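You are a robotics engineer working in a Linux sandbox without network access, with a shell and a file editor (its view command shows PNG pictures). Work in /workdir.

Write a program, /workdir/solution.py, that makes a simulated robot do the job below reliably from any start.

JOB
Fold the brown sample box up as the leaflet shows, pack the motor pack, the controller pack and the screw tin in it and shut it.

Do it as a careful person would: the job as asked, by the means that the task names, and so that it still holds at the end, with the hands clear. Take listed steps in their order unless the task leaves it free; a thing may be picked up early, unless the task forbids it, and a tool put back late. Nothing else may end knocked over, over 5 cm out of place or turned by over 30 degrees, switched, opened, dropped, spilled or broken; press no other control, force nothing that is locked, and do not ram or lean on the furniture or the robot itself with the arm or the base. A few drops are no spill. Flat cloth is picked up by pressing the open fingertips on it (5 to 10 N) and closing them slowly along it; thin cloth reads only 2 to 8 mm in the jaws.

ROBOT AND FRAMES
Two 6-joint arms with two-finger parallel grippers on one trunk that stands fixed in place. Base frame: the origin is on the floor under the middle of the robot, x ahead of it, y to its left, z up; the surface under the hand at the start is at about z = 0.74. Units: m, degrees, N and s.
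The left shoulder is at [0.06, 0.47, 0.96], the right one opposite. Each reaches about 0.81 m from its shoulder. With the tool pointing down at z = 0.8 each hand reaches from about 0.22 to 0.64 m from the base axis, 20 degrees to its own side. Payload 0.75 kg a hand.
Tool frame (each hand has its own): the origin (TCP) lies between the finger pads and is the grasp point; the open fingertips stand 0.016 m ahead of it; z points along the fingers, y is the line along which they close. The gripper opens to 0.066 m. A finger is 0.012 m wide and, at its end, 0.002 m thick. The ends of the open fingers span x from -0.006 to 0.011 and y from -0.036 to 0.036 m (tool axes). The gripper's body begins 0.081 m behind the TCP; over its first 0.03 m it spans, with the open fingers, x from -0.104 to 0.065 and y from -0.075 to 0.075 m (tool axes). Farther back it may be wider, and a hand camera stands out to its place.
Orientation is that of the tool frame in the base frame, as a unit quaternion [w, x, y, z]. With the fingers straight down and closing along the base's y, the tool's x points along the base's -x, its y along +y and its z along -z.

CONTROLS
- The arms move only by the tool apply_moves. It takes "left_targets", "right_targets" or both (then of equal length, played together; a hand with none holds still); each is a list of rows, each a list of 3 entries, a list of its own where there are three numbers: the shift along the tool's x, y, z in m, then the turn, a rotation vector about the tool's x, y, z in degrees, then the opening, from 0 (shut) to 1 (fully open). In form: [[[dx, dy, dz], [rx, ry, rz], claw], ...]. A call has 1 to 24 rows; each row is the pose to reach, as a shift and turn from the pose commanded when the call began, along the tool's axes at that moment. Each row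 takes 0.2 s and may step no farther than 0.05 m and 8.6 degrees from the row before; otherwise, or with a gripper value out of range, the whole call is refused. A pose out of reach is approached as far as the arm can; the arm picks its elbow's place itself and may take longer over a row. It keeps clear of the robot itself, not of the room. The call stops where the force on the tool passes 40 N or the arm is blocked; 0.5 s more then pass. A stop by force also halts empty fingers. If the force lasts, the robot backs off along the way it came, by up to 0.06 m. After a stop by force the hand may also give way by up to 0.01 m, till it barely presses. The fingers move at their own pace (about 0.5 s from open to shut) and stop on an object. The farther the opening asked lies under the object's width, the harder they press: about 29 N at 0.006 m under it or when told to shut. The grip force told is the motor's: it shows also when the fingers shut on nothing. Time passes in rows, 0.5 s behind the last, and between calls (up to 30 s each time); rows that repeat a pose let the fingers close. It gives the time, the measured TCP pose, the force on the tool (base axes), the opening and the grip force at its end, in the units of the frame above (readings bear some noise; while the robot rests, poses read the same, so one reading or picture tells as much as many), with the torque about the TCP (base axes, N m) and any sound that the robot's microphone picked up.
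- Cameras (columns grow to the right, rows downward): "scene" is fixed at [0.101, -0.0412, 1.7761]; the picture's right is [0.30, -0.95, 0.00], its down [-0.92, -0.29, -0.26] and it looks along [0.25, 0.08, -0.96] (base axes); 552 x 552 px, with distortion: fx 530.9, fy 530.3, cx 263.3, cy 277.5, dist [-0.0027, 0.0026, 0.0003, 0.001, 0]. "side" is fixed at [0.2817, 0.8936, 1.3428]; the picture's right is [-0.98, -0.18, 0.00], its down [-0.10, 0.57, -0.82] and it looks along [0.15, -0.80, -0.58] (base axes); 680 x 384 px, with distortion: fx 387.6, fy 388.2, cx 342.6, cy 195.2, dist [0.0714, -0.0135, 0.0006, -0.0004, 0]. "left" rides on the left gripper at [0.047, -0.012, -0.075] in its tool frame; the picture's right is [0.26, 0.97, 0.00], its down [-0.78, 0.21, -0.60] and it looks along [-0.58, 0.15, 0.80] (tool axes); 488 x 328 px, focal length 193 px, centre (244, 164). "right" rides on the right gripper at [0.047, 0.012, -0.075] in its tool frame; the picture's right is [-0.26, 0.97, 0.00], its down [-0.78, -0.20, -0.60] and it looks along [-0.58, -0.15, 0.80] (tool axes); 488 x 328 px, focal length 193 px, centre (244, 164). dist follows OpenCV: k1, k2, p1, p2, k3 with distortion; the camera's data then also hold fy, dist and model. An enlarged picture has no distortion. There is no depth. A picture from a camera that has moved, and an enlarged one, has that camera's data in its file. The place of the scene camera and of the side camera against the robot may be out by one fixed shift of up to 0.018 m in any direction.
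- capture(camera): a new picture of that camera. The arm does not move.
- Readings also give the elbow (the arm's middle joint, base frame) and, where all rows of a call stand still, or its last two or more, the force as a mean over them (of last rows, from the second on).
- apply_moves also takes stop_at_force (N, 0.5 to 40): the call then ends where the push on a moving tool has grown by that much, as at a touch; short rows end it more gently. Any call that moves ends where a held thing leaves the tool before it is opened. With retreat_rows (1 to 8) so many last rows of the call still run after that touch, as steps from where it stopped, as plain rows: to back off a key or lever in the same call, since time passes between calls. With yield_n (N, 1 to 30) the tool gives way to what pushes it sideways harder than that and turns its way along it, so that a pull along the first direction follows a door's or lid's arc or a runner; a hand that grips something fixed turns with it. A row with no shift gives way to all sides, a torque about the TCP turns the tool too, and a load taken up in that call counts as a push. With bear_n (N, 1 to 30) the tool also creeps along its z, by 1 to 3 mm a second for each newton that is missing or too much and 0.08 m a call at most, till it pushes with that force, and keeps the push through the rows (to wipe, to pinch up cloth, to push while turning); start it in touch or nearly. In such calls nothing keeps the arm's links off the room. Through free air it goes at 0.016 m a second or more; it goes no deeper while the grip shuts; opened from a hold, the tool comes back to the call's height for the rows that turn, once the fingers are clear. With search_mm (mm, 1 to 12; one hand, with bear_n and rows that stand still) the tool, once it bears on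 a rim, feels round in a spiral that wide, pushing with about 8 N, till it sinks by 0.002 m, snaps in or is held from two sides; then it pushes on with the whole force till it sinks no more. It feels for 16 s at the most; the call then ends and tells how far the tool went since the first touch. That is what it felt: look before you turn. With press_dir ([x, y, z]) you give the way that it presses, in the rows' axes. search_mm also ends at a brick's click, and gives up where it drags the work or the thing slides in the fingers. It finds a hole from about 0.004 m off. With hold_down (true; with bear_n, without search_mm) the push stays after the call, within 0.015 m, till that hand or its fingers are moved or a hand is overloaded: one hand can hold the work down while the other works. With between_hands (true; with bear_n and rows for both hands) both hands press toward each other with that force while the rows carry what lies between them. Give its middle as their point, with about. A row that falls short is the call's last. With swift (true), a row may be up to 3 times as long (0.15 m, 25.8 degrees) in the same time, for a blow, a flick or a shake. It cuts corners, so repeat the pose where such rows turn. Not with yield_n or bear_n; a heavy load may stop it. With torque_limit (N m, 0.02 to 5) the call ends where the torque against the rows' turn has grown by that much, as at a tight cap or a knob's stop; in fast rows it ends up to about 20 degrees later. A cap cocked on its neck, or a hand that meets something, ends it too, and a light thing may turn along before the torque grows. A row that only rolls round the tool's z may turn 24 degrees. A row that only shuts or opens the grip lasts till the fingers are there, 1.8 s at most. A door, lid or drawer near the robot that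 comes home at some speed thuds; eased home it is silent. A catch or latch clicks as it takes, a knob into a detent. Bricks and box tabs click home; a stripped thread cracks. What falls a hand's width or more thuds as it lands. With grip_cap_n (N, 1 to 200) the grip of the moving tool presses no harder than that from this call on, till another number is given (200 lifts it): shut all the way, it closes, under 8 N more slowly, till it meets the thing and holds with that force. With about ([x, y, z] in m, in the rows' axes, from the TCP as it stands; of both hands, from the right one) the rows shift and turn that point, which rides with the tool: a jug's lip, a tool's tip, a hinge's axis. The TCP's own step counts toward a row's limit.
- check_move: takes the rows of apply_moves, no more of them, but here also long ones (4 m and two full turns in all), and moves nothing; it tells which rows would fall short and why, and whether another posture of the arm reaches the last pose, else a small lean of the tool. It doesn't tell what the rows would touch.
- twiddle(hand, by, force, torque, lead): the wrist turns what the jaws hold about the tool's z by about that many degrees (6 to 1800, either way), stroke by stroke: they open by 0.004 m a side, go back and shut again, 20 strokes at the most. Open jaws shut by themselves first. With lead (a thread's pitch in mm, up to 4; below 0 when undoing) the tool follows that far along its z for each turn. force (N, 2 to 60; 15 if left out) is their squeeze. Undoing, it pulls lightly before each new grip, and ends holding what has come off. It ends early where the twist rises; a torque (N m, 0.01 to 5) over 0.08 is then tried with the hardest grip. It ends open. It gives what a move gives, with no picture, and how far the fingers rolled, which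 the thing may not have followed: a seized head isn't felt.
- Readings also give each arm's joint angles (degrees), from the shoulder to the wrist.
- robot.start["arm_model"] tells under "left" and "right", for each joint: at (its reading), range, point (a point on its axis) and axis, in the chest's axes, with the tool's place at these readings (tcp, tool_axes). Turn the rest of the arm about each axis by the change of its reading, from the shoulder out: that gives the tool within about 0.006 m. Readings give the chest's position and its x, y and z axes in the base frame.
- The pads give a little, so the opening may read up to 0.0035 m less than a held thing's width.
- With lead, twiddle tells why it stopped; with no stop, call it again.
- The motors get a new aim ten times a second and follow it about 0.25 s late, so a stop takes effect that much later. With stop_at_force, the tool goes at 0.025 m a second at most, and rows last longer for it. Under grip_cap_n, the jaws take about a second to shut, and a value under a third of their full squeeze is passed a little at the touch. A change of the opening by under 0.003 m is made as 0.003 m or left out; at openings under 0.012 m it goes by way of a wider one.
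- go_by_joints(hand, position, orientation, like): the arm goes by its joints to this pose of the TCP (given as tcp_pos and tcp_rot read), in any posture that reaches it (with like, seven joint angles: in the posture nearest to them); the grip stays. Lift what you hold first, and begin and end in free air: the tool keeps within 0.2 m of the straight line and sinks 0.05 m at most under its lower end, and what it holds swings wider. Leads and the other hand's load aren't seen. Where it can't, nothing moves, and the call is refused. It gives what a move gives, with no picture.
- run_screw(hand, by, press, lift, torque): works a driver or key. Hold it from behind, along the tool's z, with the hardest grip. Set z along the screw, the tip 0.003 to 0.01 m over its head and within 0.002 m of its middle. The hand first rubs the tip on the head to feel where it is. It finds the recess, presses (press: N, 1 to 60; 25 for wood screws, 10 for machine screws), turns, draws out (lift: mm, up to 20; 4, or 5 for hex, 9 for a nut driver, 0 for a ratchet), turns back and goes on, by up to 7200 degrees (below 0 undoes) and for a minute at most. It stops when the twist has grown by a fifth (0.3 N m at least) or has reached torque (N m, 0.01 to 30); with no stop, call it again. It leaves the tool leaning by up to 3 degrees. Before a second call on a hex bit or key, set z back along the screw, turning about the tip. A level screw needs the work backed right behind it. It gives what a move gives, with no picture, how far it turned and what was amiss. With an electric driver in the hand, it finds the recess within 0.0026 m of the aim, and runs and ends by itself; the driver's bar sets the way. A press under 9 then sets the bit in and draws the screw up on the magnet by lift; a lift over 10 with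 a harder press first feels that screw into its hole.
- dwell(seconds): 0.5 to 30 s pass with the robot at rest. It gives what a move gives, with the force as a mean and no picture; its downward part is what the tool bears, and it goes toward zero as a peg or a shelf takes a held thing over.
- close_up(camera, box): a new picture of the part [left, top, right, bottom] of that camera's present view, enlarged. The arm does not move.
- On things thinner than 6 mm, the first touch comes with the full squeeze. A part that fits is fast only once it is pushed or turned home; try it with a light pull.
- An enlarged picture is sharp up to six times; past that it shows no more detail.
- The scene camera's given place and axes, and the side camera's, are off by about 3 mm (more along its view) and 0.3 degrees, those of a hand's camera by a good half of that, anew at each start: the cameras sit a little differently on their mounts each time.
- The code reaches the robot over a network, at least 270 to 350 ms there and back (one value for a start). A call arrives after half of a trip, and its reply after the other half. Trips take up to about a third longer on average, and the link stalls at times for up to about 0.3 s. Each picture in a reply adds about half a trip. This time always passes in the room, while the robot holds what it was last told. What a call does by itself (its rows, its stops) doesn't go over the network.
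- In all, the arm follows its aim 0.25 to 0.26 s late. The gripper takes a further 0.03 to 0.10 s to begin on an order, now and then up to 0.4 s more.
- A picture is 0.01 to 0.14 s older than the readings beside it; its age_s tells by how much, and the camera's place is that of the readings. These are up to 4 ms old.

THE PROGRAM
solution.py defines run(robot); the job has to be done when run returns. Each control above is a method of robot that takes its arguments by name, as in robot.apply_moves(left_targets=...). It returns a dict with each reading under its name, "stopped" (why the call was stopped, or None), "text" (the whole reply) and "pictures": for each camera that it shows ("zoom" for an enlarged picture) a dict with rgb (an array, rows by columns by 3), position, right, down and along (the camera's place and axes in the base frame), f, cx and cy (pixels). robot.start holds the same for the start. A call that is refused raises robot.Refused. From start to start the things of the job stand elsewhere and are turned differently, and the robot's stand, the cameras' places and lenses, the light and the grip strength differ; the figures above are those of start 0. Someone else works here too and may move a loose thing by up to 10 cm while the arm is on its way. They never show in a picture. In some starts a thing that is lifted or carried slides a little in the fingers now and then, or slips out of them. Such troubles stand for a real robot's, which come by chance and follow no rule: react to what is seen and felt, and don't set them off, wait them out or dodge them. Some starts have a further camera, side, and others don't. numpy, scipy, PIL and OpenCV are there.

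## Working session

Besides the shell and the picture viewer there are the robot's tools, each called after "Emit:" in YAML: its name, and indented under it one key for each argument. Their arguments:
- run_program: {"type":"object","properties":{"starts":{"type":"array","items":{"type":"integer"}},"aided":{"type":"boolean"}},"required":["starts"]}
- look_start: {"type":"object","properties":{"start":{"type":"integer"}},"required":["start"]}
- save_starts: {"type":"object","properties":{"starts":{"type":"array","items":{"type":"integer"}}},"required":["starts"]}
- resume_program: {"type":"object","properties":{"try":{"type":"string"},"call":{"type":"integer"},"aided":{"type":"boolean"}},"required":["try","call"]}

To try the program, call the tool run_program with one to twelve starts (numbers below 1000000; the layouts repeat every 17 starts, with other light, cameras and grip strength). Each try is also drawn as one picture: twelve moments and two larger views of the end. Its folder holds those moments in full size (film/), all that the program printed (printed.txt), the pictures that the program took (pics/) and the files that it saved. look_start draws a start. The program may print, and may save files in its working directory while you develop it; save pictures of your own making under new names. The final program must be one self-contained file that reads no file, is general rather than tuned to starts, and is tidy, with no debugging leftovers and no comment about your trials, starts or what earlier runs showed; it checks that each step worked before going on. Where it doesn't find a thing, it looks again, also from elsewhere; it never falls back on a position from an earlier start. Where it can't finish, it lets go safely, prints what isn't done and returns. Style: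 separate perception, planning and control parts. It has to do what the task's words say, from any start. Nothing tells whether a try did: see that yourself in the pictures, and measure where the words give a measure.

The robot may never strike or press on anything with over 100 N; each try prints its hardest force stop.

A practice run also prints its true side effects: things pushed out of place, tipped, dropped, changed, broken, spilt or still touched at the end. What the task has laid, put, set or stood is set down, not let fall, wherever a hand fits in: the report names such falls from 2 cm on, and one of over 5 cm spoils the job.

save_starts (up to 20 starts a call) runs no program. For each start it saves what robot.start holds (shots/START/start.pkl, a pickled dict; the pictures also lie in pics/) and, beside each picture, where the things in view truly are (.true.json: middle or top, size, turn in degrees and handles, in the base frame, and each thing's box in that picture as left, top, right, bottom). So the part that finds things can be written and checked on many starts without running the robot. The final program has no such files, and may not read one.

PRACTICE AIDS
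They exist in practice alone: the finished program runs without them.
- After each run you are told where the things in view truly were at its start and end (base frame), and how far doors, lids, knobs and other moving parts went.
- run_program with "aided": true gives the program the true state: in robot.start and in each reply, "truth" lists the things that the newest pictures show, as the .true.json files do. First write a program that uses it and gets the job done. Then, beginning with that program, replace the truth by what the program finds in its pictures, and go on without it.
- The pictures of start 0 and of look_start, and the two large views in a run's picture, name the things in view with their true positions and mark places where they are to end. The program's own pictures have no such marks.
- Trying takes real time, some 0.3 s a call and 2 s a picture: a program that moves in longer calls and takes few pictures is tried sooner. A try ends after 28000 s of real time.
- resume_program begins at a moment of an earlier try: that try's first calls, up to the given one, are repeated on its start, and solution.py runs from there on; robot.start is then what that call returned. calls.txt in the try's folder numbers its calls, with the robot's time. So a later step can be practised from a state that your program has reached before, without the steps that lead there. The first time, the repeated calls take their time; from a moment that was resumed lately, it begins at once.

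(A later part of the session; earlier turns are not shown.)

```bash
cd /workdir && wc -l src/* && ls runs | tail -15 && cat build.py
```

```text
   210 src/0_common.py
   122 src/1_arm.py
   641 src/2_perception.py
   485 src/3_paths.py
   304 src/4_planner.py
   330 src/5_control.py
   565 src/6_job.py
  2657 total
063_start7
063_start8
063_start9
064_start0
064_start1
064_start12
064_start13
064_start14
064_start15
064_start16
064_start3
064_start4
064_start6
064_start7
064_start9
import glob,sys,json
s=''.join(open(f).read() for f in sorted(glob.glob('/workdir/src/[0-9]*.py')))
if sys.argv[1:2]==['final']:
    s=''.join(l for l in s.splitlines(True) if not l.rstrip().endswith('# DEV'))
else:
    s+=open('/workdir/dev/devblock.py').read().replace('DEVCFG = {}','DEVCFG = dict(%s)'%','.join(sys.argv[1:]))
compile(s,'solution.py','exec'); open('/workdir/solution.py','w').write(s); print(len(s.splitlines()),'lines')
```

```bash
cd /workdir && cat src/6_job*
```

```text
# =============================================================================
# The job
# =============================================================================

class Job:
    """Does the stages in the leaflet's order, and checks each before the next."""

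    ATTEMPTS = 4

    def __init__(self, robot):
        self.rig = Rig(robot)
        self.eyes = Eyes(self.rig)
        self.stages = plan_stages()
        self.done = 0
        self.box = self.room = self.box_planner = self.item_planner = None
        self.angles = dict.fromkeys(PANELS, 0.0)
        self.items, self.packed = {}, False

    def run(self):
        self.survey()
        works = (self.fold_side, self.fold_side, self.fold_ears, self.fold_ears, self.roll_front_wall, self.tuck_ears,
                 self.fold_wing, self.fold_wing, self.fold_flap, self.pack, self.shut)
        while self.done < len(self.stages):
            dev_checkpoint(self)  # DEV
            self.do_stage(self.stages[self.done], works[self.done])
            self.done += 1

    def do_stage(self, stage, work):
        """After a failure the hands go clear, and the work starts again from what is seen then."""
        for attempt in range(1, self.ATTEMPTS + 1):
            try:
                if attempt > 1:
                    self.clear_hands()
                    self.look(creases=stage.creases)
                if attempt == 1 or self.box_planner.stage_room(self.done, np.array([self.box]))[0] < 6:
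                    self.make_room()
                return work(stage)
            except Trouble as trouble:
                print(f"{stage.name}, attempt {attempt}: {trouble}")
        raise Trouble(f"{self.ATTEMPTS} attempts have failed")

    # ------------------------------------------------------------- looking

    def survey(self):
        """Finds everything, and calibrates the cameras and arms on the flat blank."""
        if self.room: return  # DEV
        for hand in HANDS:
            self.rig.jump(hand, PARKS[hand])
        for _ in range(3):
            scene = self.eyes.scene()
            score, self.box = search_box(scene, Place(0.4, 0.15, 0), {}, 0.35, 66)
            leaflet = find_leaflet(scene)
            if score > 0.4 and leaflet:
                break
        else:
            raise Trouble("the blank and the leaflet are not both in sight")
        linkages = {hand: arm.linkage for hand, arm in self.rig.arms.items()}
        self.room = Room(linkages, TableTop([scene]), leaflet)
        views = self.calibrate()
        scene = self.eyes.scene()
        self.room = Room(linkages, TableTop([scene] + views), find_leaflet(scene) or leaflet)
        self.box_planner, self.item_planner = BoxPlanner(self.room, self.stages), ItemPlanner(self.room)
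        self.look()
        self.find_items(list(ITEMS))

    def calibrate(self):
        """Returns the hands' pictures, which also show how far the table extends."""
        misalignments = {hand: arm.misalignment for hand, arm in self.rig.arms.items()}
        for shift in (0, 0.03):
            before, views = self.eyes.close_up(box_corners(self.box, {})), []
            for hand in HANDS:
                for view in calibration_views(hand, self.box, shift):
                    if self.room.of_path(Path(hand, view=[view]), [(0, 0, 0)])[0] > 0:
                        self.travel(hand, placed(Place(0, 0, 0), [view])[0])
                        views.append((hand, self.rig.read_joints(hand), self.eyes.take(hand)))
                self.park(hand)
            after = self.eyes.close_up(box_corners(self.box, {}))
            places = [fit_box([(picture, 1e-6, 1e-6)], search_box(picture, self.box, {}, 0.12, 30)[1], {}).place
                      for picture in (before, after)]
            self.box = places[1]
            if places[0].distance(places[1]) > 0.003:
                continue
            box, scene_error, used = calibrate([after], views, misalignments, self.box)
            if min(used[hand] for hand in HANDS) >= 4:
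                self.box, self.eyes.scene_error = box, scene_error
                for hand in HANDS:
                    self.eyes.whites[hand] = np.median([view[2].white for view in views if view[0] == hand], 0)
                return [picture.moved(misalignments[hand].camera_error(joints, picture.position))
                        for hand, joints, picture in views]
        raise Trouble("the hands' cameras do not see the blank well enough")

    def look(self, hand=None, creases=(), hoped=None):
        """Measures the box's place again, and the angles of the named creases.

        Angles that are `hoped` for are believed only if the pictures bear them out.
        """
        def close_up(place):
            corners = [box_corners(place, each) for each in (angles, angles | dict.fromkeys(creases, 0))]
            return self.eyes.close_up(np.vstack(corners)), 0.0002, 0.0002

        angles = self.angles | (hoped or {})
        views = [close_up(self.box)] + ([(self.eyes.from_hand(hand), 0.003, 0.012)] if hand else [])
        dev_angles(self, angles)  # DEV
        fit, measured = locate_box(views, self.box, angles, creases)
        if fit.matched < max(30, 0.6 * fit.expected):
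            place = search_box(self.eyes.scene(), self.box, angles | measured, 0.14, 36)[1]
            views[0] = close_up(place)
            fit, measured = max((fit, measured), locate_box(views, place, angles, creases),
                                key=lambda each: each[0].matched)
            if fit.matched < max(25, 0.45 * fit.expected):
                dev_looked(self, views, fit, creases)  # DEV
                raise Trouble("the box is not to be seen as it should be")
        self.box, self.angles = fit.place, angles | measured
        dev_looked(self, views, fit, creases)  # DEV

    def find_items(self, names):
        """Searches for things with the scene camera, and then from above with the hands'."""
        def pictures():
            yield self.eyes.scene()
            yield self.eyes.close_up(np.array(list(product((0.2, 0.66), (-0.36, 0.14), [TABLE]))))
            for hand, view in search_views():
                if self.room.of_path(Path(hand, view=[view]), [(0, 0, 0)])[0] > 0:
                    self.park(HANDS[hand == "left"])
                    self.travel(hand, placed(Place(0, 0, 0), [view])[0])
                    yield self.eyes.from_hand(hand)

        missing = list(names)
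        for picture in pictures():
            covers = [self.room.leaflet.corners()] + [item_points(name, place) for name, place in self.items.items()
                                                      if name not in missing]
            for hidden in (BoxModel(self.box, self.angles).panel_corners(), []):
                for name, (score, place) in search_items(picture, missing, self.room.table, covers + hidden).items():
                    if score > 0.6:
                        self.items[name] = place
                        covers.append(item_points(name, place))
                        missing.remove(name)
                if not missing:
                    dev_items(self)  # DEV
                    return
        raise Trouble(f"the {' and the '.join(missing)} cannot be found")

    def check_items(self):
        """Makes sure that the things still lie where they were seen last."""
        self.park("right")
        scene, moved = self.eyes.scene(), []
        for name, place in self.items.items():
            if scene.shows(item_points(name, place), 10).all():
                score, seen = fit_item(scene, name, place, CARD * self.lies_packed(name), span=0.005, turn=8)
                dev_note("check", name, score)  # DEV
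                if score > 0.5:
                    self.items[name] = seen
                else:
                    moved.append(name)
        if moved:
            self.park("left")
            self.find_items(moved)

    # -------------------------------------------------------------- moving

    def obstacles(self, but=None, height=0.007):
        points = np.vstack([box_points(self.box, self.angles, 0.008), [(0, 0, 9)]]
                           + [item_points(name, place) for name, place in self.items.items() if name != but])
        return cKDTree(points[points[:, 2] > TABLE + height])

    def travel(self, hand, goal):
        loose = self.obstacles()
        other = cKDTree(gripper_points(*self.rig.arms[HANDS[hand == "left"]].aim()[:3]))

        def clearance(points):
            gaps = np.minimum(loose.query(points)[0] - 0.005, other.query(points)[0] - 0.02)
            return np.minimum(self.room.clearance(points), gaps / MM)

        self.rig.travel(hand, goal, clearance)

    def park(self, hand):
        if np.linalg.norm(self.rig.arms[hand].aim().position - PARKS[hand].position) > 0.05:
            self.travel(hand, PARKS[hand])

    def clear_hands(self):
        for step, hand in product((self.rig.withdraw, self.park), HANDS[::-1]):
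            try:
                step(hand)
            except Trouble as trouble:
                print(f"the {hand} hand is not clear: {trouble}")

    def follow(self, path, *legs, **options):
        ways = [w for leg in legs for w in path.legs[leg]]
        return self.rig.move({path.hand: placed(self.box, ways)}, **options)

    def approach(self, paths, held=False, creases=()):
        """Brings a hand to the start of its work. A box that is not held may have been moved meanwhile."""
        for _ in range(3):
            path, before = self.room.choose(paths, [self.box]), self.box
            hover = placed(self.box, path.legs["hover"])
            self.travel(path.hand, hover[0])
            if not held:
                self.look(path.hand, creases)
            if before.distance(self.box) < 0.015:
                if len(hover) > 1 or before.distance(self.box) > 0.002:
                    self.follow(path, "hover")
                return path
        raise Trouble("the box keeps moving")

    def pinch(self, path, cap):
        """Closes on a wall from above."""
        self.follow(path, "grip", hold=1, cap=NO_CAP)
        self.follow(path, "shut", cap=cap)
        if not 0.0008 < self.rig.opening(path.hand) < 0.014:
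            raise Trouble("the fingers have missed the card")

    def make_room(self):
        """Puts the things out of the way, and the box where the hands can do this stage."""
        for _ in range(3):
            goal, path = self.box_planner.next_place(self.done, self.box)
            if self.done == 0 or path:
                self.clear_things()
            if path is None:
                return
            self.move_box(path, goal)

    def move_box(self, path, goal):
        self.park(HANDS[path.hand == "left"])
        self.approach([path])
        if "shut" in path.legs:
            self.pinch(path, 14)
            steps = passage(self.box, goal)
        else:
            self.follow(path, "grip", "hold", step=0.004, hold=1)
            steps = passage(self.box, goal._replace(yaw=self.box.yaw))
        if self.room.of_path(path, steps).min() < -5:
            raise Trouble("the box is out of reach")
        self.rig.move({path.hand: [placed(step, path.legs["hold"])[0] for step in steps]},
                      step=0.012, turn_step=3, hold=1)
        self.box = steps[-1]
        self.follow(path, "leave", step=0.025 if "shut" in path.legs else 0.01)
        self.look(path.hand)

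    # ---------------------------------------------------------- the things

    def clear_things(self):
        if self.packed:
            return
        if self.done:
            self.check_items()
        area = self.box_planner.needed_area(self.done, self.box)
        tree = cKDTree(area)
        for _ in range(12):
            blocking = [name for name, place in self.items.items()
                        if tree.query(place.to_base(item_rim(name)[0])[:, :2])[0].min() < 0.01
                        and not (self.stages[self.done].name == "packing" and self.lies_packed(name))]
            if not blocking:
                return
            blocking.sort(key=lambda name: self.items[name].y)
            self.shift_one(blocking, area)
        raise Trouble("the things cannot be got out of the way")

    def shift_one(self, names, area):
        """Moves the first of the things that can be grasped, else slides one."""
        box_area = box_points(self.box, self.angles, 0.008)[:, :2]
        for name in names:
            others = [place for other, place in self.items.items() if other != name]
            transfer = self.item_planner.aside(name, self.items[name], area, others, box_area, self.obstacles(name))
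            if transfer and transfer.steps[0].distance(transfer.steps[-1], 0) > 0.015:
                return self.carry(name, transfer, 0)
        for name in names:
            taken = np.vstack([box_area] + [item_points(other, place)[:, :2]
                                            for other, place in self.items.items() if other != name])
            transfer = self.item_planner.nudge(name, self.items[name], taken, self.obstacles(name))
            if transfer:
                return self.slide(name, transfer)
        raise Trouble(f"no hand can get at the {names[0]}")

    def reach_for(self, name, transfer):
        """Hovers over a thing and looks. Returns the steps, fitted to where it lies, or None if it is gone."""
        path, steps = transfer
        self.park(HANDS[path.hand == "left"])
        self.travel(path.hand, placed(steps[0], path.legs["hover"])[0])
        known = self.items[name]
        score, seen = fit_item(self.eyes.from_hand(path.hand), name, known, turn=15)
        dev_note("reach", name, score, np.subtract(seen, known))  # DEV
        if score < 0.45:
            self.refind(name, path.hand)
            return None
        change = np.subtract(seen, known)
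        return [Place(*(step + share * change)) for step, share in zip(steps, np.linspace(1, 0, len(steps)))]

    def refind(self, name, hand):
        self.rig.withdraw(hand)
        self.park(hand)
        self.find_items([name])

    def slide(self, name, transfer):
        path, steps = transfer.path, self.reach_for(name, transfer)
        if steps:
            self.rig.move({path.hand: placed(steps[0], path.legs["grip"] + path.legs["hold"])}, step=0.006, hold=1)
            self.rig.move({path.hand: [placed(step, path.legs["hold"])[0] for step in steps]}, step=0.01, hold=1)
            self.rig.move({path.hand: placed(steps[-1], path.legs["leave"])}, step=0.01)
            self.refind(name, path.hand)

    def carry(self, name, transfer, floor):
        """Takes a thing, carries it as low as what lies between allows, and sets it down."""
        path, steps = transfer.path, self.reach_for(name, transfer)
        if not steps:
            return False
        hand, grasp, width = path.hand, path.legs["grip"][0], ITEMS[name].width

        def at(step, height, **changes):
            return placed(step, [raised(grasp, height, **changes)])[0]

        self.rig.move({hand: [at(steps[0], 0.03), at(steps[0], 0)]}, step=0.012)
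        self.rig.move({hand: [at(steps[0], 0, claw=0)]}, hold=4, cap=14)
        gap = self.rig.opening(hand)
        points = self.obstacles(name, 0).data
        near = [np.linalg.norm(points[:, :2] - step[:2], axis=1) < 0.075 for step in steps]
        heights = [points[close, 2].max(initial=TABLE) - TABLE + 0.012 for close in near]
        held = (abs(gap - width) < 0.007
                and self.rig.move({hand: [at(step, height, claw=0) for step, height in zip(steps, heights)]}, step=0.02, carrying=True)
                and self.rig.opening(hand) > gap - 0.005)
        if held:
            down = at(steps[-1], floor, claw=0)._replace(push=vec(0, 0, -3))
            held = self.rig.move({hand: [at(steps[-1], floor + 0.01, claw=0), down]}, step=0.008, hold=1, carrying=True)
        dev_note("carried", name, gap, held, self.rig.opening(hand))  # DEV
        if not held:
            self.refind(name, hand)
            return False
        self.rig.move({hand: [down._replace(claw=min(FULL, gap + 0.013))]}, hold=2)
        self.rig.move({hand: [at(steps[-1], 0.07, claw=min(FULL, gap + 0.013))]}, step=0.015)
        expected = steps[-1]._replace(yaw=self.items[name].yaw + steps[-1].yaw - transfer.steps[0].yaw)
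        score, self.items[name] = fit_item(self.eyes.from_hand(hand), name, expected, floor, turn=15)
        dev_note("laid", name, score, np.subtract(self.items[name], expected))  # DEV
        if score < 0.4:
            self.refind(name, hand)
        return True

    def lies_packed(self, name):
        """Whether a thing lies in the box, clear of where the wings and the flap go."""
        x, y, _ = self.box.to_own(self.items[name].to_base(item_rim(name)[0])).T
        return np.abs(x).max() < 0.082 and -0.06 < y.min() and y.max() < 0.069

    def pack(self, _stage):
        self.park("left")
        self.look()
        self.check_items()
        for _ in range(14):
            loose = [name for name in ITEMS if not self.lies_packed(name)]
            if loose:
                name = loose[0]
                transfer = self.item_planner.into_box(name, self.items[name], self.box, self.obstacles(name))
                if transfer:
                    self.carry(name, transfer, CARD)
                else:
                    self.shift_one([name], box_points(self.box, self.angles)[:, :2])
                continue
            self.check_items()
            self.look()
            if all(map(self.lies_packed, ITEMS)):
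                self.packed, self.items = True, {}
                return
        raise Trouble("not all the things are in the box")

    # ------------------------------------------------------------- folding

    def fold_up(self, paths, enough, goal):
        """Raises a flat panel, stroke by stroke, until it rests at `enough` or more."""
        name = paths[0].name
        self.park(HANDS[paths[0].hand == "left"])
        folder, before = None, None
        for _ in range(7):
            if self.angles[name] >= enough:
                return folder
            if folder is None:
                folder = Folder(self, self.room.choose(paths, [self.box]))
                before = self.box
                folder.hover(self.angles[name])
                self.look(folder.hand)
                if before.distance(self.box) > 0.012:
                    folder = None
                    continue
            angle = folder.lift() if self.angles[name] < 6 else folder.turn(self.angles[name], goal)
            self.angles[name] = angle
            self.look(None if name == "inner wall" else folder.hand, [name])
        raise Trouble(f"the {name} does not stay up")

    def fold_side(self, stage):
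        self.fold_up(stage.paths["fold"], 66, 137)

    def fold_wing(self, stage):
        name = stage.name
        folder = self.fold_up(stage.paths["fold"], 70, 170)
        for _ in range(3):
            if self.angles[name] >= 92:
                return
            if folder is None:
                folder = Folder(self, self.room.choose(stage.paths["fold"], [self.box]))
                folder.hover(self.angles[name])
                self.look(folder.hand)
            self.angles[name] = folder.flatten()
            self.look(folder.hand, [name])
        if self.angles[name] < 88:
            raise Trouble(f"the {name} does not stay upright")

    def fold_flap(self, stage):
        self.fold_up(stage.paths["fold"], 33, 105)

    def work_on_ears(self, stage, leg, result, enough, **options):
        """One hand holds the box down while the other does each ear that needs it."""
        ears = stage.creases
        self.park(stage.paths[ears[0]][0].hand)
        holder = self.approach(stage.paths["hold"])
        self.follow(holder, "hold", step=0.005)
        for name in ears:
            for _ in range(2):
                if self.angles[name] < enough:
                    path = self.approach(stage.paths[name])
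                    self.follow(path, leg, cap=NO_CAP, **options)
                    self.follow(path, "leave", **options)
                    self.angles[name] = result
                    self.look(path.hand, [name])
        self.follow(holder, "leave", step=0.012)
        if min(self.angles[name] for name in ears) < enough:
            raise Trouble("an ear does not stay in")

    def fold_ears(self, stage):
        self.work_on_ears(stage, "turn", 75, 60, turn_step=6.6)

    def tuck_ears(self, stage):
        self.work_on_ears(stage, "sweep", 88, 83, step=0.012)

    def roll_front_wall(self, stage):
        """Raises the front wall, rolls the inner wall in and seats its tabs."""
        if self.angles["inner wall"] > 65:
            self.unroll(stage)
        if self.angles["front wall"] < 8:
            self.fold_up(stage.paths["fold"], 7, 0)
        self.rig.withdraw("right")
        holder = self.approach(stage.paths["hold"])
        self.pinch(holder, 25)
        self.follow(holder, "hold")
        self.angles["near side"] = 90
        roll = self.approach(roll_paths(self.angles["inner wall"]))
        self.angles.update({"near side": 78, "front wall": 50, "inner wall": 100})
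        for leg in ("lift", "over", "down", "round"):
            self.follow(roll, leg, step=0.006, turn_step=4)
            if np.linalg.norm(self.rig.lag("right")) > 0.019:
                raise Trouble("the finger is caught on the front wall")
        dev_abort("roll")  # DEV
        self.rig.heard = ""
        self.follow(roll, "close", step=0.004, turn_step=3, hold=2)
        self.pinch_double_wall(roll)
        self.follow(holder, "leave")
        self.seat_tabs(stage, roll)
        self.look("right", ["front wall"], stage.angles)
        if self.angles["front wall"] < 76:
            self.angles.update({"wall top": 0, "inner wall": 100})
            raise Trouble("the front wall has come undone")

    def unroll(self, stage):
        self.park("right")
        holder = self.approach(hold_paths("left", 0.15))
        self.follow(holder, "hold", step=0.005)
        self.follow(self.approach(unroll_paths(), held=True), "sweep", "leave", step=0.008)
        self.follow(holder, "leave", step=0.012)
        self.park("right")
        dev_fresh(self, "front wall", "wall top", "inner wall")  # DEV
        self.look(None, stage.creases, {"front wall": 20, "inner wall": 45})

    def pinch_double_wall(self, pincher):
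        """Closes on both walls at the floor, where the fingers have the longest lever."""
        for _ in range(3):
            self.follow(pincher, "sink", step=0.004, turn_step=3, hold=2, cap=NO_CAP)
            self.follow(pincher, "pinch", step=0.004, turn_step=3, hold=2)
            self.follow(pincher, "shut", hold=8)
            dev_fresh(self, "wall top", "inner wall")  # DEV
            if self.rig.opening("right") < 0.0105:
                break
        if not 0.005 < self.rig.opening("right") < 0.015:
            raise Trouble("the fingers have not closed on the double wall")

    def seat_tabs(self, stage, pincher):
        """One hand bears on the double wall while the other eases its pinch, until the tabs click."""
        seat = self.approach(stage.paths["seat"], held=True)
        for attempt in range(3):
            if attempt:
                self.pinch_double_wall(pincher)
            self.follow(seat, "touch", step=0.006)
            self.follow(seat, "press", step=0.002)
            for cap in (7, 5, 3, 2, 1):
                if "click" not in self.rig.heard:
                    self.follow(pincher, "shut", hold=4, cap=cap)
                    dev_fresh(self, "wall top", "inner wall")  # DEV
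            if "click" in self.rig.heard:
                break
            self.follow(seat, "touch", step=0.004)
        self.follow(pincher, "leave")
        self.follow(seat, "leave", step=0.01)
        if "click" not in self.rig.heard:
            raise Trouble("the tabs have not clicked into their slots")

    # ------------------------------------------------------------- the lid

    def lid_angles(self):
        return [max(0, self.angles[name]) for name in ("back wall", "lid", "flap")]

    def lid_is_ajar(self):
        """Whether there is room for a finger under the lid's edge."""
        return on_lid(*self.lid_angles()[:2], 142.7, 0)[1] > 50

    def raise_lid(self, stage):
        holder = self.approach(stage.paths["hold"])
        self.pinch(holder, 18)
        self.follow(holder, "hold")
        lifter = self.approach(raise_paths(*self.lid_angles()))
        self.pinch(lifter, 14)
        self.follow(lifter, "swing", "leave", step=0.015, turn_step=5)
        self.follow(holder, "leave")
        self.angles.update({"back wall": 18, "lid": 12, "flap": 36})
        self.park("left")
        dev_fresh(self, "back wall", "lid", "flap")  # DEV

    def shut(self, stage):
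        """The left hand pushes the lid over; the right backs the tray and then guides the flap in."""
        if not self.lid_is_ajar():
            self.raise_lid(stage)
        guide = self.approach(stage.paths["guide"], creases=stage.creases)
        if not self.lid_is_ajar():
            raise Trouble("the lid has not come up")
        self.follow(guide, "stop", step=0.008)
        pusher = self.approach(lid_push_paths(*self.lid_angles()), held=True)
        self.together(pusher, guide, ("up", None), ("wall", "back"), ("wings", "firm"), ("slack", "stop"), (None, "over"))
        self.check_lid(90, 61, 12, "the lid has not come over")
        self.angles["flap"] = 68
        self.together(pusher, guide, ("meet", "meet"), ("bend", "bend"))
        dev_abort("flap")  # DEV
        self.together(pusher, guide, ("enter", "enter"))
        if self.rig.lag("right")[2] > 0.016:
            raise Trouble("the flap does not go down behind the front wall")
        self.together(pusher, guide, ("home", "home"), ("leave", None), (None, "leave"))
        self.park("left")
        self.check_lid(88, 92, 8, "the lid does not stay down", flap=88)

    def together(self, left, right, *pairs):
        """Both hands follow their paths, a pair of legs at a time."""
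        for names in pairs:
            legs = {path.hand: placed(self.box, path.legs[name]) for path, name in zip((left, right), names) if name}
            self.rig.move(legs, step=0.008, turn_step=4)
            dev_fresh(self, "back wall", "lid", "flap", "near wing")  # DEV

    def check_lid(self, back, lid, tolerance, complaint, **hoped):
        self.look("right", ["back wall", "lid"], {"back wall": back, "lid": lid, **hoped})
        if self.angles["back wall"] + self.angles["lid"] < back + lid - tolerance:
            raise Trouble(complaint)


def run(robot):
    job = Job(robot)
    job = dev_start(job, robot)  # DEV
    try:
        job.run()
    except Trouble as trouble:
        print(f"Stopped: {trouble}. Not done: {', '.join(stage.name for stage in job.stages[job.done:])}.")
    else:
        print("The box is folded, packed and shut.")
    if job.room is not None:
        job.clear_hands()
    dev_end(job)  # DEV
```

```bash
cd /workdir && cat src/3_paths*
```

```text
# =============================================================================
# Planning: the hands' paths, each in the frame of the thing that is handled
# =============================================================================

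# A point of a path. `push` is the force that the tool's point `at` is to put on
# the work; the soft arm is sent beyond the point by as much as that takes.
Way = namedtuple("Way", "position turn claw push at")


def way(point, turn, claw, push=(0, 0, 0), at=TIP):
    """The way that brings the tool's point `at` to `point`."""
    return Way(vec(*point) - turn @ at, turn, claw, vec(*push), at)


def fingertip(side, gap):
    return TIP + vec(0, side * gap / 2, 0)


def raised(point, height, **changes):
    return point._replace(position=point.position + height * UP, push=np.zeros(3), **changes)


def placed(place, ways):
    return [Way(place.to_base(w.position), place.turn @ w.turn, w.claw, place.turn @ w.push, w.at)
            for w in ways]


def gripper_points(position, turn, claw):
    """Points on the hand's surface, the fingers first."""
    fingers = [(0.002 + side_x * (0.006 + 0.15 * back), side_y * (claw / 2 + 0.003 + 0.36 * back), 0.016 - back)
               for back in (0, 0.015, 0.035, 0.065) for side_x in (1, -1) for side_y in (1, -1)]
    body = [(x, side * y, z) for side in (1, -1) for x, y, z in (
        (0.022, 0.075, -0.081), (-0.022, 0.075, -0.081), (0.022, 0.075, -0.111), (-0.022, 0.075, -0.111),
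        (-0.06, 0.025, -0.081), (-0.104, 0.025, -0.081), (-0.125, 0.025, -0.125), (-0.125, 0.025, -0.16),
        (0.065, 0.03, -0.075), (0.075, 0.03, -0.12), (0.045, 0.04, -0.2), (-0.045, 0.04, -0.2))]
    return position + np.array(fingers + body) @ turn.T


def thinned(points, cell):
    return points[np.unique(np.round(points / cell), axis=0, return_index=True)[1]]


class Path:
    """One way to do a piece of work: a hand, and the legs of its path by name."""

    def __init__(self, hand, **legs):
        self.hand, self.legs = hand, legs
        ways = [w for leg in legs.values() for w in leg]
        self.first = ways[0]
        keys = [ways[0]]
        for w in ways[1:]:
            turned = np.trace(keys[-1].turn.T @ w.turn) < 1 + 2 * cos(12)
            if turned or np.linalg.norm(w.position - keys[-1].position) > 0.025 or w is ways[-1]:
                keys.append(w)
        self.positions = np.array([w.position for w in keys])
        self.turns = np.array([w.turn for w in keys])
        self.swept = thinned(np.vstack([gripper_points(*w[:3]) for w in ways]), 0.02)


def toward_work(hand):
    """The rough azimuth from a shoulder to the box."""
    return -50 if hand == "left" else 50


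def leaning(hand, tilt):
    """Tilts the fingers away from the shoulder, which lets the arm reach farther."""
    return from_rotvec(rot_z(toward_work(hand)) @ vec(0, -tilt, 0))


# -------------------------------------------- panels that lie on the table

def springs_back_to(angle):
    """Where a crease comes to rest after it was bent this far."""
    return max(0.0, 0.555 * angle - 4.7)


class Astride(Path):
    """The open hand astride a crease.

    The inner fingertip holds the blank down at `foot`, measured outward from the
    crease; the outer one works the panel round as the hand shuts and rolls.
    """

    def __init__(self, hand, flip, name, along, length, roll):
        self.flip, self.name, self.length, self.roll = flip, name, length, roll
        panel = PANELS[name]
        self.frame = rot_z(panel.out)
        self.hinge = panel.hinge * (1, 1, 0) + self.frame @ vec(0, along, 0)
        self.first_inset = min(FULL - length - 0.0055, 0.018)
        super().__init__(hand, reach=[self.way(-self.first_inset, -2, FULL, lift=0.07),
                                      self.way(-self.first_inset, -3, FULL),
                                      self.way(-0.026, roll / 2, 0.055),
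                                      self.way(-0.026, roll, 0.05), self.way(-0.026, roll, 0.01)])

    def way(self, foot, roll, gap, claw=None, press=0, pull=0, lift=0):
        point = self.hinge + self.frame @ vec(foot, 0, CARD + lift + 0.002 * max(0, sin(roll)))
        turn = self.frame @ rot_y(-roll) @ DOWN @ rot_z(90 * self.flip)
        return way(point, turn, gap if claw is None else claw, self.frame @ vec(-pull, 0, -press),
                   fingertip(-self.flip, gap))

    def to_edge(self, inset, angle):
        """From the inner fingertip to the panel's edge: outward and upward."""
        return inset + self.length * cos(angle), self.length * sin(angle) - CARD

    def lift_arc(self, inset):
        """(roll, gap, angle) while the outer fingertip carries the panel's edge."""
        arc = []
        for angle in np.r_[np.arange(0.3, 4, 0.8), np.arange(4.5, 10, 1.4), np.arange(11, 90, 2.8)]:
            out, up = self.to_edge(inset, angle)
            if atan(up, out) > self.roll or angle - atan(up, out) > 24:
                break
            arc.append((atan(up, out), np.hypot(out, up) - 0.001, angle))
        return arc

    def turn_arc(self, inset, start):
        """The same for a raised panel, whose edge lies higher up on the finger."""
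        arc, height = [], self.to_edge(inset, start)[1]
        for angle in np.arange(start, 130, 4.0):
            out, up = self.to_edge(inset, angle)
            gap = np.sqrt(max(out**2 + up**2 - height**2, 1e-4))
            roll = atan(up, out) - atan(height, gap)
            if arc and (roll > self.roll or angle - roll > 58):
                break
            arc.append((roll, gap, angle))
        return arc

    def gap_for(self, inset, angle, roll):
        """The opening at which the outer finger holds the panel at an angle."""
        foot = vec(-inset, CARD / 2 + 0.002 * sin(roll))
        across, down = vec(cos(roll), sin(roll)), vec(sin(roll), -cos(roll))
        outside = vec(sin(angle), -cos(angle))
        edge = self.length * vec(cos(angle), sin(angle)) + CARD / 2 * outside
        if angle - roll < 90 and (edge - foot) @ down < 0:
            return (edge - foot) @ across
        return (CARD / 2 - outside @ foot) / (outside @ across)

    def overfold_arc(self, inset, start, roll, gap, goal):
        """(roll, gap) on to beyond the upright, in steps that the gripper can make, and the end angle."""
        most, first_roll, arc = self.roll + 1, roll, []
        end = min(goal, 90 + most + np.degrees(np.arcsin((inset * cos(most) - CARD / 2) / self.length)))
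        for angle in np.arange(start, min(125, goal - 4), 0.5):
            wanted = np.clip(angle - 62, first_roll, most)
            narrower = self.gap_for(inset, angle, wanted)
            if gap - narrower >= 0.0032:
                gap = narrower
            elif wanted - roll < 4:
                continue
            roll = wanted
            arc.append((roll, gap))
        roll = min(most, max(first_roll, end - 62))
        last = self.gap_for(inset, end, roll)
        return arc + [(roll, (gap + last) / 2), (roll, last)], end


def astride_paths(hand, name, along, length, roll):
    return [Astride(hand, flip, name, along, length, roll) for flip in (1, -1)]


def drag_paths():
    """Both fingertips press on the base, so that the flat blank slides along."""
    def path(hand, tilt, spin):
        turn = rot_z(toward_work(hand)) @ rot_y(-tilt) @ DOWN @ rot_z(spin)
        touch = way((0, 0.03, CARD + 0.006 * sin(tilt)), turn, FULL)
        return Path(hand, hover=[raised(touch, 0.015)], grip=[touch],
                    hold=[touch._replace(push=vec(0, 0, -6))],
                    leave=[touch, raised(touch, 0.008), raised(touch, 0.07)])
    return [path(*choice) for choice in product(HANDS, (0, 20), (0, 180))]


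def hold_paths(hand, y):
    """Both fingertips hold the blank down."""
    def path(spin):
        touch = way((0, y, 0.006), leaning(hand, 20) @ rot_z(toward_work(hand)) @ DOWN @ rot_z(spin), 0.045)
        return Path(hand, hover=[raised(touch, 0.012)], hold=[touch, touch._replace(push=vec(0, 0, -16))],
                    leave=[touch, raised(touch, 0.01), raised(touch, 0.1)])
    return [path(spin) for spin in (0, 180)]


# ------------------------------------------------------ panels that stand

def side_grip_path(hand, sign, y, tilt, spin, press):
    """Pinches a raised side wall from above."""
    turn = rot_x(-tilt if hand == "left" else tilt) @ DOWN @ rot_z(spin)

    def at(z, claw, out=0, down=0):
        return way((sign * (0.0915 + out), y, z), turn, claw, (0, 0, -down))

    return Path(hand, hover=[at(0.066, 0.045, 0.007)],
                grip=[at(0.017, 0.045, 0.007), at(0.017, 0.012, 0.001), at(0.017, 0.012)],
                shut=[at(0.017, 0)], hold=[at(0.017, 0, down=press)],
                leave=[at(0.017, 0)] + [at(0.017, 0.03, 0.005)] * 3 + [at(0.09, 0.03, 0.005)])


def carry_paths(side):
    return [side_grip_path(hand, SIDES[side], 0, tilt, spin, 0)
            for tilt, hand, spin in product((0, 25), HANDS, (90, -90))]


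def ear_paths(hand, sign_x, sign_y):
    """The fingers fork over an ear and turn it in, far enough to outlast its spring."""
    hinge = vec(sign_x * 0.0915, sign_y * 0.0735, 0)

    def path(tilt, spin):
        def at(angle, z=0.014, claw=0.009, out=0):
            swing = rot_z(sign_x * sign_y * angle)
            return way(hinge + swing @ vec(sign_x * (out - 0.003), sign_y * 0.036, z),
                       leaning(hand, tilt) @ swing @ DOWN @ rot_z(spin), claw)

        return Path(hand, hover=[at(0, 0.066, 0.045, 0.011)],
                    turn=[at(0, claw=0.045, out=0.011), at(0, claw=0.022, out=0.007), at(0)]
                    + [at(angle) for angle in np.linspace(0, 150, 25)],
                    leave=[at(angle) for angle in np.linspace(150, 85, 11)]
                    + [at(80, claw=0.02)] * 2 + [at(80, 0.07, 0.02)])
    return [path(*choice) for choice in product((0, 8, 15), (90, -90))]


def tuck_paths(sign):
    """One finger stays outside the side wall; the other sweeps the back ear flat against it."""
    def path(tilt, spin):
        turn = leaning("left", tilt) @ DOWN @ rot_z(spin)

        def at(inner, y, outer=2.5, z=14, claw=None):
            return way(MM * vec(sign * (91.5 + (outer + inner) / 2), 73.5 + y, z), turn,
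                       MM * (outer - inner if claw is None else claw))

        arc = [at(-33 * sin(a) - 2, 33 * cos(a) + 10 * sin(a)**0.5 * (a < 150), np.interp(a, (130, 160), (12, 2.5)))
               for a in np.arange(70, 166, 8.0)]
        return Path("left", hover=[at(-26, 36, 22, 64)],
                    sweep=[at(-26, 36, 22), at(-32, 30, 14)] + arc + [at(-6, -32, claw=0)] * 4,
                    leave=[at(-20, -28, 4), at(-32, -8, 5), at(-34, 16, 6), at(-34, 20, 14), at(-34, 20, 14, 68)])
    return [path(*choice) for choice in product((0, 8, 15), (90, -90))]


# ----------------------------------------------------------- the front wall
# Points here are in mm, with y counted from the front wall's crease.

def front_wall_point(wall, up):
    """A point on the outside of the front wall."""
    return vec(0, 1.5) + up * vec(-cos(wall), sin(wall)) - 1.5 * vec(sin(wall), cos(wall))


def inner_wall_point(wall, rolled, along=36):
    """A point on the inner wall's outside, once that has rolled so far over the front wall."""
    def direction(angle):
        return vec(-cos(angle), sin(angle))

    top = vec(0, 1.5) + 49.5 * direction(wall) + 7 * direction(wall + min(rolled / 4, 22))
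    return top + along * direction(wall + rolled) - 1.5 * vec(sin(wall + rolled), cos(wall + rolled))


def roll_paths(first_roll=0):
    """One fingertip raises the front wall and rolls the inner wall over it and down.

    The other finger pushes the far side upright meanwhile, goes round the corner and backs the front wall.
    """
    def at(point, tilt, swing=0, gap=0, claw=None, push=(0, 0, 0)):
        turn = rot_x(tilt) @ rot_z(swing) @ DOWN
        low_corner = -np.sign(turn[2, 0]) * 0.005 * np.clip(swing / 20, 0, 1)
        return way(MM * (vec(*point) - (0, 76.5, 0)), turn, MM * (gap if claw is None else claw), push,
                   fingertip(1, MM * gap) + (low_corner, 0, 0))

    def between(point, other, push):
        x, y, z = vec(*point) - other
        return at(point, atan(z, y), atan(-x, np.hypot(y, z)), min(66, np.linalg.norm((x, y, z))), push=push)

    def on_inner(wall, rolled, along=36):
        return vec(64, *inner_wall_point(wall, rolled, along))

    def beside(wall, rolled, x, push=(0, 1, -2)):
        point, slopes = on_inner(wall, rolled), (134, 149, 177, 201, 218, 233)
        back = np.interp(wall + rolled, slopes, (24, 24, 24, 24, 21, 18))
        below = np.interp(wall + rolled, slopes, (27, 29, 29, 27, 21, 16))
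        return between(point, vec(x, point[1] - back, point[2] - below), push)

    # Creases that were folded before give way easily, so that the finger has to push nearer to the base.
    size = np.interp(first_roll, (18, 28), (1, 0.75))
    upright = np.clip(first_roll + 10, 30, 80)
    return [Path(
        "right", hover=[at((0, -115, 14), 45)],
        lift=[at((0, -113, 2.5), 45)]
        + [at((0, size * y, size * z), 45) for y, z in ((-99, 2.5), (-94, 20), (-85, 36), (-64, 62), (-38, 82))]
        + [at((25, -12 * size, 90 * size), 45, 20, 20), at(on_inner(88, upright, 38), 45, 50, 60)],
        over=[beside(89, rolled, 116) for rolled in (45, 60, 75) if rolled > upright]
        + [beside(89, 88, x) for x in (114, 108, 102, 96, 91)],
        down=[beside(wall, rolled, 91, (-1, 0, -3)) for wall, rolled in ((89, 100), (89, 112), (88, 130))]
        + [beside(86, 147, 91, (-1, -1, -3))],
        round=[between(on_inner(86, 147), vec(*other), (0, -2, -3))
               for other in ((99, 8, 10), (101, -4, 9), (99, -14, 9), (85, -16, 9), (64, -14, 12))]
        + [between(on_inner(88, 152), vec(64, *front_wall_point(88, 16)), (0, 0, -2))],
        close=[at((62, 20, 22), 10, 0, 23), at((61, 16, 20), 0, 0, 18, 14)],
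        sink=[at((60, y, z), 0, 0, y + 2, push=(0, 0, -down)) for y, z, down in ((20, 14, 5), (24, 7, 6), (24, 3, 5))],
        pinch=[at((60, y, 3.5), -1, 0, gap, claw, (0, 0, -3)) for y, gap, claw in ((17, 19, 13), (12, 14, 6))],
        shut=[at((60, 3.5, 6), 0)], leave=[at((60, 3.5, 6), 0, claw=26)] * 3 + [at((60, 3.5, 90), 0, claw=26)])]


def unroll_paths():
    """The shut fingers lay a front wall that has sprung back flat again."""
    def path(spin):
        def at(y, z):
            return way(MM * vec(0, y - 76.5, z), rot_x(4) @ DOWN @ rot_z(spin), 0)

        return Path("right", hover=[at(48, 95)],
                    sweep=[at(48, 45), at(0, 48), at(-35, 35), at(-62, 22), at(-80, 11), at(-88, 2)],
                    leave=[at(-88, 12), at(-70, 70), at(-70, 100)])
    return [path(spin) for spin in (90, -90)]


def seat_paths():
    """The shut fingers press the double wall's top down, which drives the tabs into their slots."""
    def path(spin):
        touch = way((-0.06, -0.073, 0.056), rot_x(-28) @ rot_y(-22) @ DOWN @ rot_z(spin), 0)
        return Path("left", hover=[raised(touch, 0.02)], touch=[raised(touch, 0.005)],
                    press=[touch._replace(push=vec(0, 0, -18))],
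                    leave=[touch, raised(touch, 0.012), raised(touch, 0.05)])
    return [path(spin) for spin in (90, 0)]


def top_press_paths():
    """Both fingertips bear on the top of the double wall."""
    def path(spin):
        touch = way((0, -0.073, 0.056), rot_x(35) @ DOWN @ rot_z(spin), FULL)
        return Path("right", hover=[raised(touch, 0.012)], hold=[touch, touch._replace(push=vec(0, 0, -14))],
                    leave=[touch, raised(touch, 0.01), raised(touch, 0.05)])
    return [path(spin) for spin in (90, -90)]


# ------------------------------------------------------------------ the lid
# Points here are (y, z) in mm; `off` is the distance from the panel's middle plane, outward.

def along_panel(start, slope, along, off):
    return start + along * vec(cos(slope), sin(slope)) + off * vec(sin(slope), -cos(slope))


def on_back(back, along, off):
    return along_panel(vec(76.5, 1.5), back, along, off)


def on_lid(back, lid, along, off):
    return along_panel(on_back(back, 49.2, 0), back + lid, along, off)


def on_flap(back, lid, flap, along, off):
    return along_panel(on_lid(back, lid, 142.7, 0), back + lid + flap, along, off)


def front_grip_paths():
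    def path(tilt, spin):
        def at(z, claw, down=0):
            return way((0.03, -0.0735, z), rot_y(-tilt) @ DOWN @ rot_z(spin), claw, (0, 0, -down))

        return Path("right", hover=[at(0.07, 0.03)], grip=[at(0.02, 0.03), at(0.02, 0.018)], shut=[at(0.02, 0)],
                    hold=[at(0.02, 0, 6)], leave=[at(0.02, 0)] + [at(0.02, 0.03)] * 3 + [at(0.1, 0.03)])
    return [path(*choice) for choice in product((0, 12), (0, 180))]


def raise_paths(back=0, lid=0, flap=45):
    """Takes the lid by its flap and swings it up, so that it stays ajar."""
    flap = max(flap, 42 - back - lid)  # any flatter, and the gripper's body would meet the table

    def path(top, tilt, spin):
        def at(angles, claw=0, along=14, off=0):
            return way(MM * vec(-40, *on_flap(*angles, along, off)),
                       rot_x(sum(angles) - 90) @ rot_y(-tilt) @ DOWN @ rot_z(spin), claw)

        keys = np.array([(back, lid, flap), (back + 3, 24, 30), (0.55 * top, 0.45 * top, 18),
                         (0.2 * top, 0.3 * top, 35)])
        swing = [at(angles) for a, b, count in zip(keys, keys[1:], (6, 14, 9)) for angles in np.linspace(a, b, count)[1:]]
        return Path("left", hover=[at(keys[0], 0.024, 70, -3)],
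                    grip=[at(keys[0], 0.024, off=-3)] + [at(keys[0], 0.012)] * 2, shut=[at(keys[0])],
                    swing=swing, leave=[at(keys[-1], 0.02)] * 3 + [at(keys[-1], 0.02, 70)])
    return [path(*choice) for choice in product((97, 87, 77), (0, 15), (0, 180))]


def across_lid(first, second, push, tilt, spin):
    """The way with one fingertip at `first` and the other toward `second`, which is nearer the back wall."""
    y, z = np.subtract(second, first)
    gap = min(MM * np.hypot(y, z), FULL)
    return way(MM * vec(0, *first), rot_x(atan(z, y)) @ rot_y(-tilt) @ DOWN @ rot_z(spin), gap, (0, *push),
               fingertip(-1 if spin == 0 else 1, gap))


def lid_push_paths(back=18, lid=17, flap=40):
    """One fingertip comes under the lid and pushes it over; the other then keeps the back wall upright."""
    edge_y, edge_z = on_lid(back, lid, 142.7, 0)
    first_y, first_z = max(edge_y, 190), np.clip(edge_z - 22, 32, 83)
    clear_y = max(first_y + 28, on_flap(back, lid, flap, 40.6, 0)[0] + 20)

    def path(tilt, spin):
        def upper(y, z, gap=66, slope=66, push=0):
            return across_lid((y, z), along_panel(vec(y, z), -slope, gap, 0), (-push, 0), tilt, spin)

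        def low(y):
            return upper(y, first_z, max(4, first_z - 28), np.interp(first_z, (32, 60), (56, 66)))

        def both(angle, along, push=4, down=2):
            return across_lid(on_lid(90, angle, along, 2.5), on_back(90, 38, 2.5), (-push, -down), tilt, spin)

        return Path(
            "left", hover=[low(clear_y)],
            up=[low(first_y - 25), upper(first_y - 55, 83), upper(100, 83, push=1)],
            wall=[upper(78, 85, push=2), upper(66, 86, 58, push=3), both(32, 34, down=1)],
            wings=[both(40, 34), both(46, 38), both(52, 44), both(60, 50), both(67, 52)],
            slack=[both(65, 52, 0.3)], meet=[both(64, 52, 2.5)], bend=[both(64, 52, 8)],
            enter=[both(68, 52, 6), both(74, 52, 5), both(80, 52, 4)], home=[both(82, 52, 2), both(88, 52, 1)],
            leave=[upper(*on_lid(90, 70, 52, 25), 50, 35)])
    return [path(*choice) for choice in product((0, 15, 30), (0, 180))]


def flap_push_paths():
    """The shut fingers back the tray. Then one fingertip bends the flap well in and the other
    comes down on the lid; together they lead the flap down behind the front wall."""
    def path(tilt, spin):
        def lower(point, gap=0.01, push=(0, 0)):
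            return across_lid(point, along_panel(vec(*point), 48, gap, 0), push, tilt, spin)

        def at_flap(angle, bend, push=0, off=3):
            return lower(on_flap(89, angle, bend, 26, off), 33, -push * vec(cos(angle + bend), sin(angle + bend)))

        def both(angle, bend, push):
            return across_lid(on_flap(89, angle, bend, 23, 3), on_lid(89, angle, 118, 2.5), push, tilt, spin)

        def upper(angle, slope, gap, down=0, off=2.5):
            point = on_lid(89, angle, 120, off)
            return across_lid(along_panel(point, slope, -gap, 0), point, (0, -down), tilt, spin)

        return Path(
            "right", hover=[lower((-100, 45))], stop=[lower((-80, 32))], firm=[lower((-80, 32), push=(4, 0))],
            back=[lower((-80, 32), push=(force, 0)) for force in np.linspace(1, 3, 8)],
            over=[lower((-120, 45)), lower((-135, 100)), lower((-112, 138), 33)],
            meet=[at_flap(61, 32, off=14), at_flap(61, 34), at_flap(63, 54, 1), at_flap(64, 78, 3)],
            bend=[at_flap(64, 95, 5), at_flap(65, 110, 7), at_flap(66, 126, 8)],
            enter=[both(67, 114, (5, -1)), both(72, 110, (4, -3)), both(77, 107, (3, -4)), both(81, 104, (2, -4))],
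            home=[upper(81, 20, 38, 3), upper(82, 18, 52, 3), upper(86, 22, 60, 3), upper(92, 25, 60, 3)],
            leave=[upper(92, 25, 60, off=6), upper(92, 25, 60, off=70)])
    return [path(*choice) for choice in product((0, 15), (0, 180))]


# ---------------------------------------------------------------- the things
# These paths are in a frame under the thing's middle, turned so that the fingers close along y.

SLOTS = {"motor pack": (-0.036, 0.026), "controller pack": (0.042, 0.012), "screw tin": (-0.03, -0.03)}


def grasp_path(hand, tilt, claw=FULL):
    height = 0.005 + 0.007 * abs(sin(tilt))
    touch = way((np.tan(np.radians(tilt)) * (0.011 - height), 0, height), rot_y(-tilt) @ DOWN, claw)
    return Path(hand, hover=[raised(touch, 0.06)], grip=[touch])


def nudge_path(hand, tilt, height):
    """Presses on a thing's top, so that it slides along."""
    touch = way((0, 0, height + 0.006 * abs(sin(tilt))), rot_y(-tilt) @ DOWN, 0.016)
    return Path(hand, hover=[raised(touch, 0.03)], grip=[touch], hold=[touch._replace(push=vec(0, 0, -5))],
                leave=[touch, raised(touch, 0.008), raised(touch, 0.05)])


def slot_paths(name):
    def path(tilt, spin):
        touch = way((*SLOTS[name], 0.01), rot_z(spin) @ rot_y(-tilt) @ DOWN, 0.06)
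        return Path("right", lower=[raised(touch, 0.06), touch])
    return [path(*choice) for choice in product((0, 10, -10), (90, -90))]


def search_views():
    """Hand poses from which the table shows where the scene camera's view may be barred."""
    return [(hand, way((x, y, 0.2), DOWN @ rot_z(spin), FULL)) for hand, x, y, spin in (
        ("right", 0.3, -0.2, -90), ("right", 0.32, -0.14, 90), ("right", 0.42, -0.28, 0), ("right", 0.46, -0.1, 0),
        ("right", 0.28, -0.06, -90), ("left", 0.3, 0.22, 90), ("left", 0.44, 0.14, 0))]


def calibration_views(hand, blank, shift):
    """Hand poses, unlike each other and like those of the work, from which the blank shows."""
    if hand == "left":
        views = [(0.35, 0.15, 0.15, 0, 0, -70), (0.34, 0.08, 0.12, -15, 15, 0), (0.37, 0.05, 0.13, -10, 0, 90),
                 (0.36, -0.04, 0.12, -40, 10, 70), (0.34, -0.08, 0.12, -45, 20, 0), (0.37, -0.08, 0.14, -30, 0, -80)]
    else:
        views = [(0.37, 0.05, 0.14, 40, 0, 80), (0.35, 0.08, 0.12, 50, 20, 0), (0.37, 0.04, 0.12, 45, 10, -80),
                 (0.37, -0.05, 0.13, 30, 0, -60), (0.34, -0.05, 0.13, 35, 15, 0), (0.35, -0.12, 0.16, 15, 0, 70),
                 (0.4, -0.22, 0.22, 0, 0, 0)]
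    x_shift = np.clip(blank.x - 0.38, 0, 0.08)
    return [Way(vec(x + x_shift, y + blank.y * (hand == "left"), z + shift),
                rot_x(about_x) @ rot_y(about_y) @ DOWN @ rot_z(spin), FULL, np.zeros(3), TIP)
            for x, y, z, about_x, about_y, spin in views]
```

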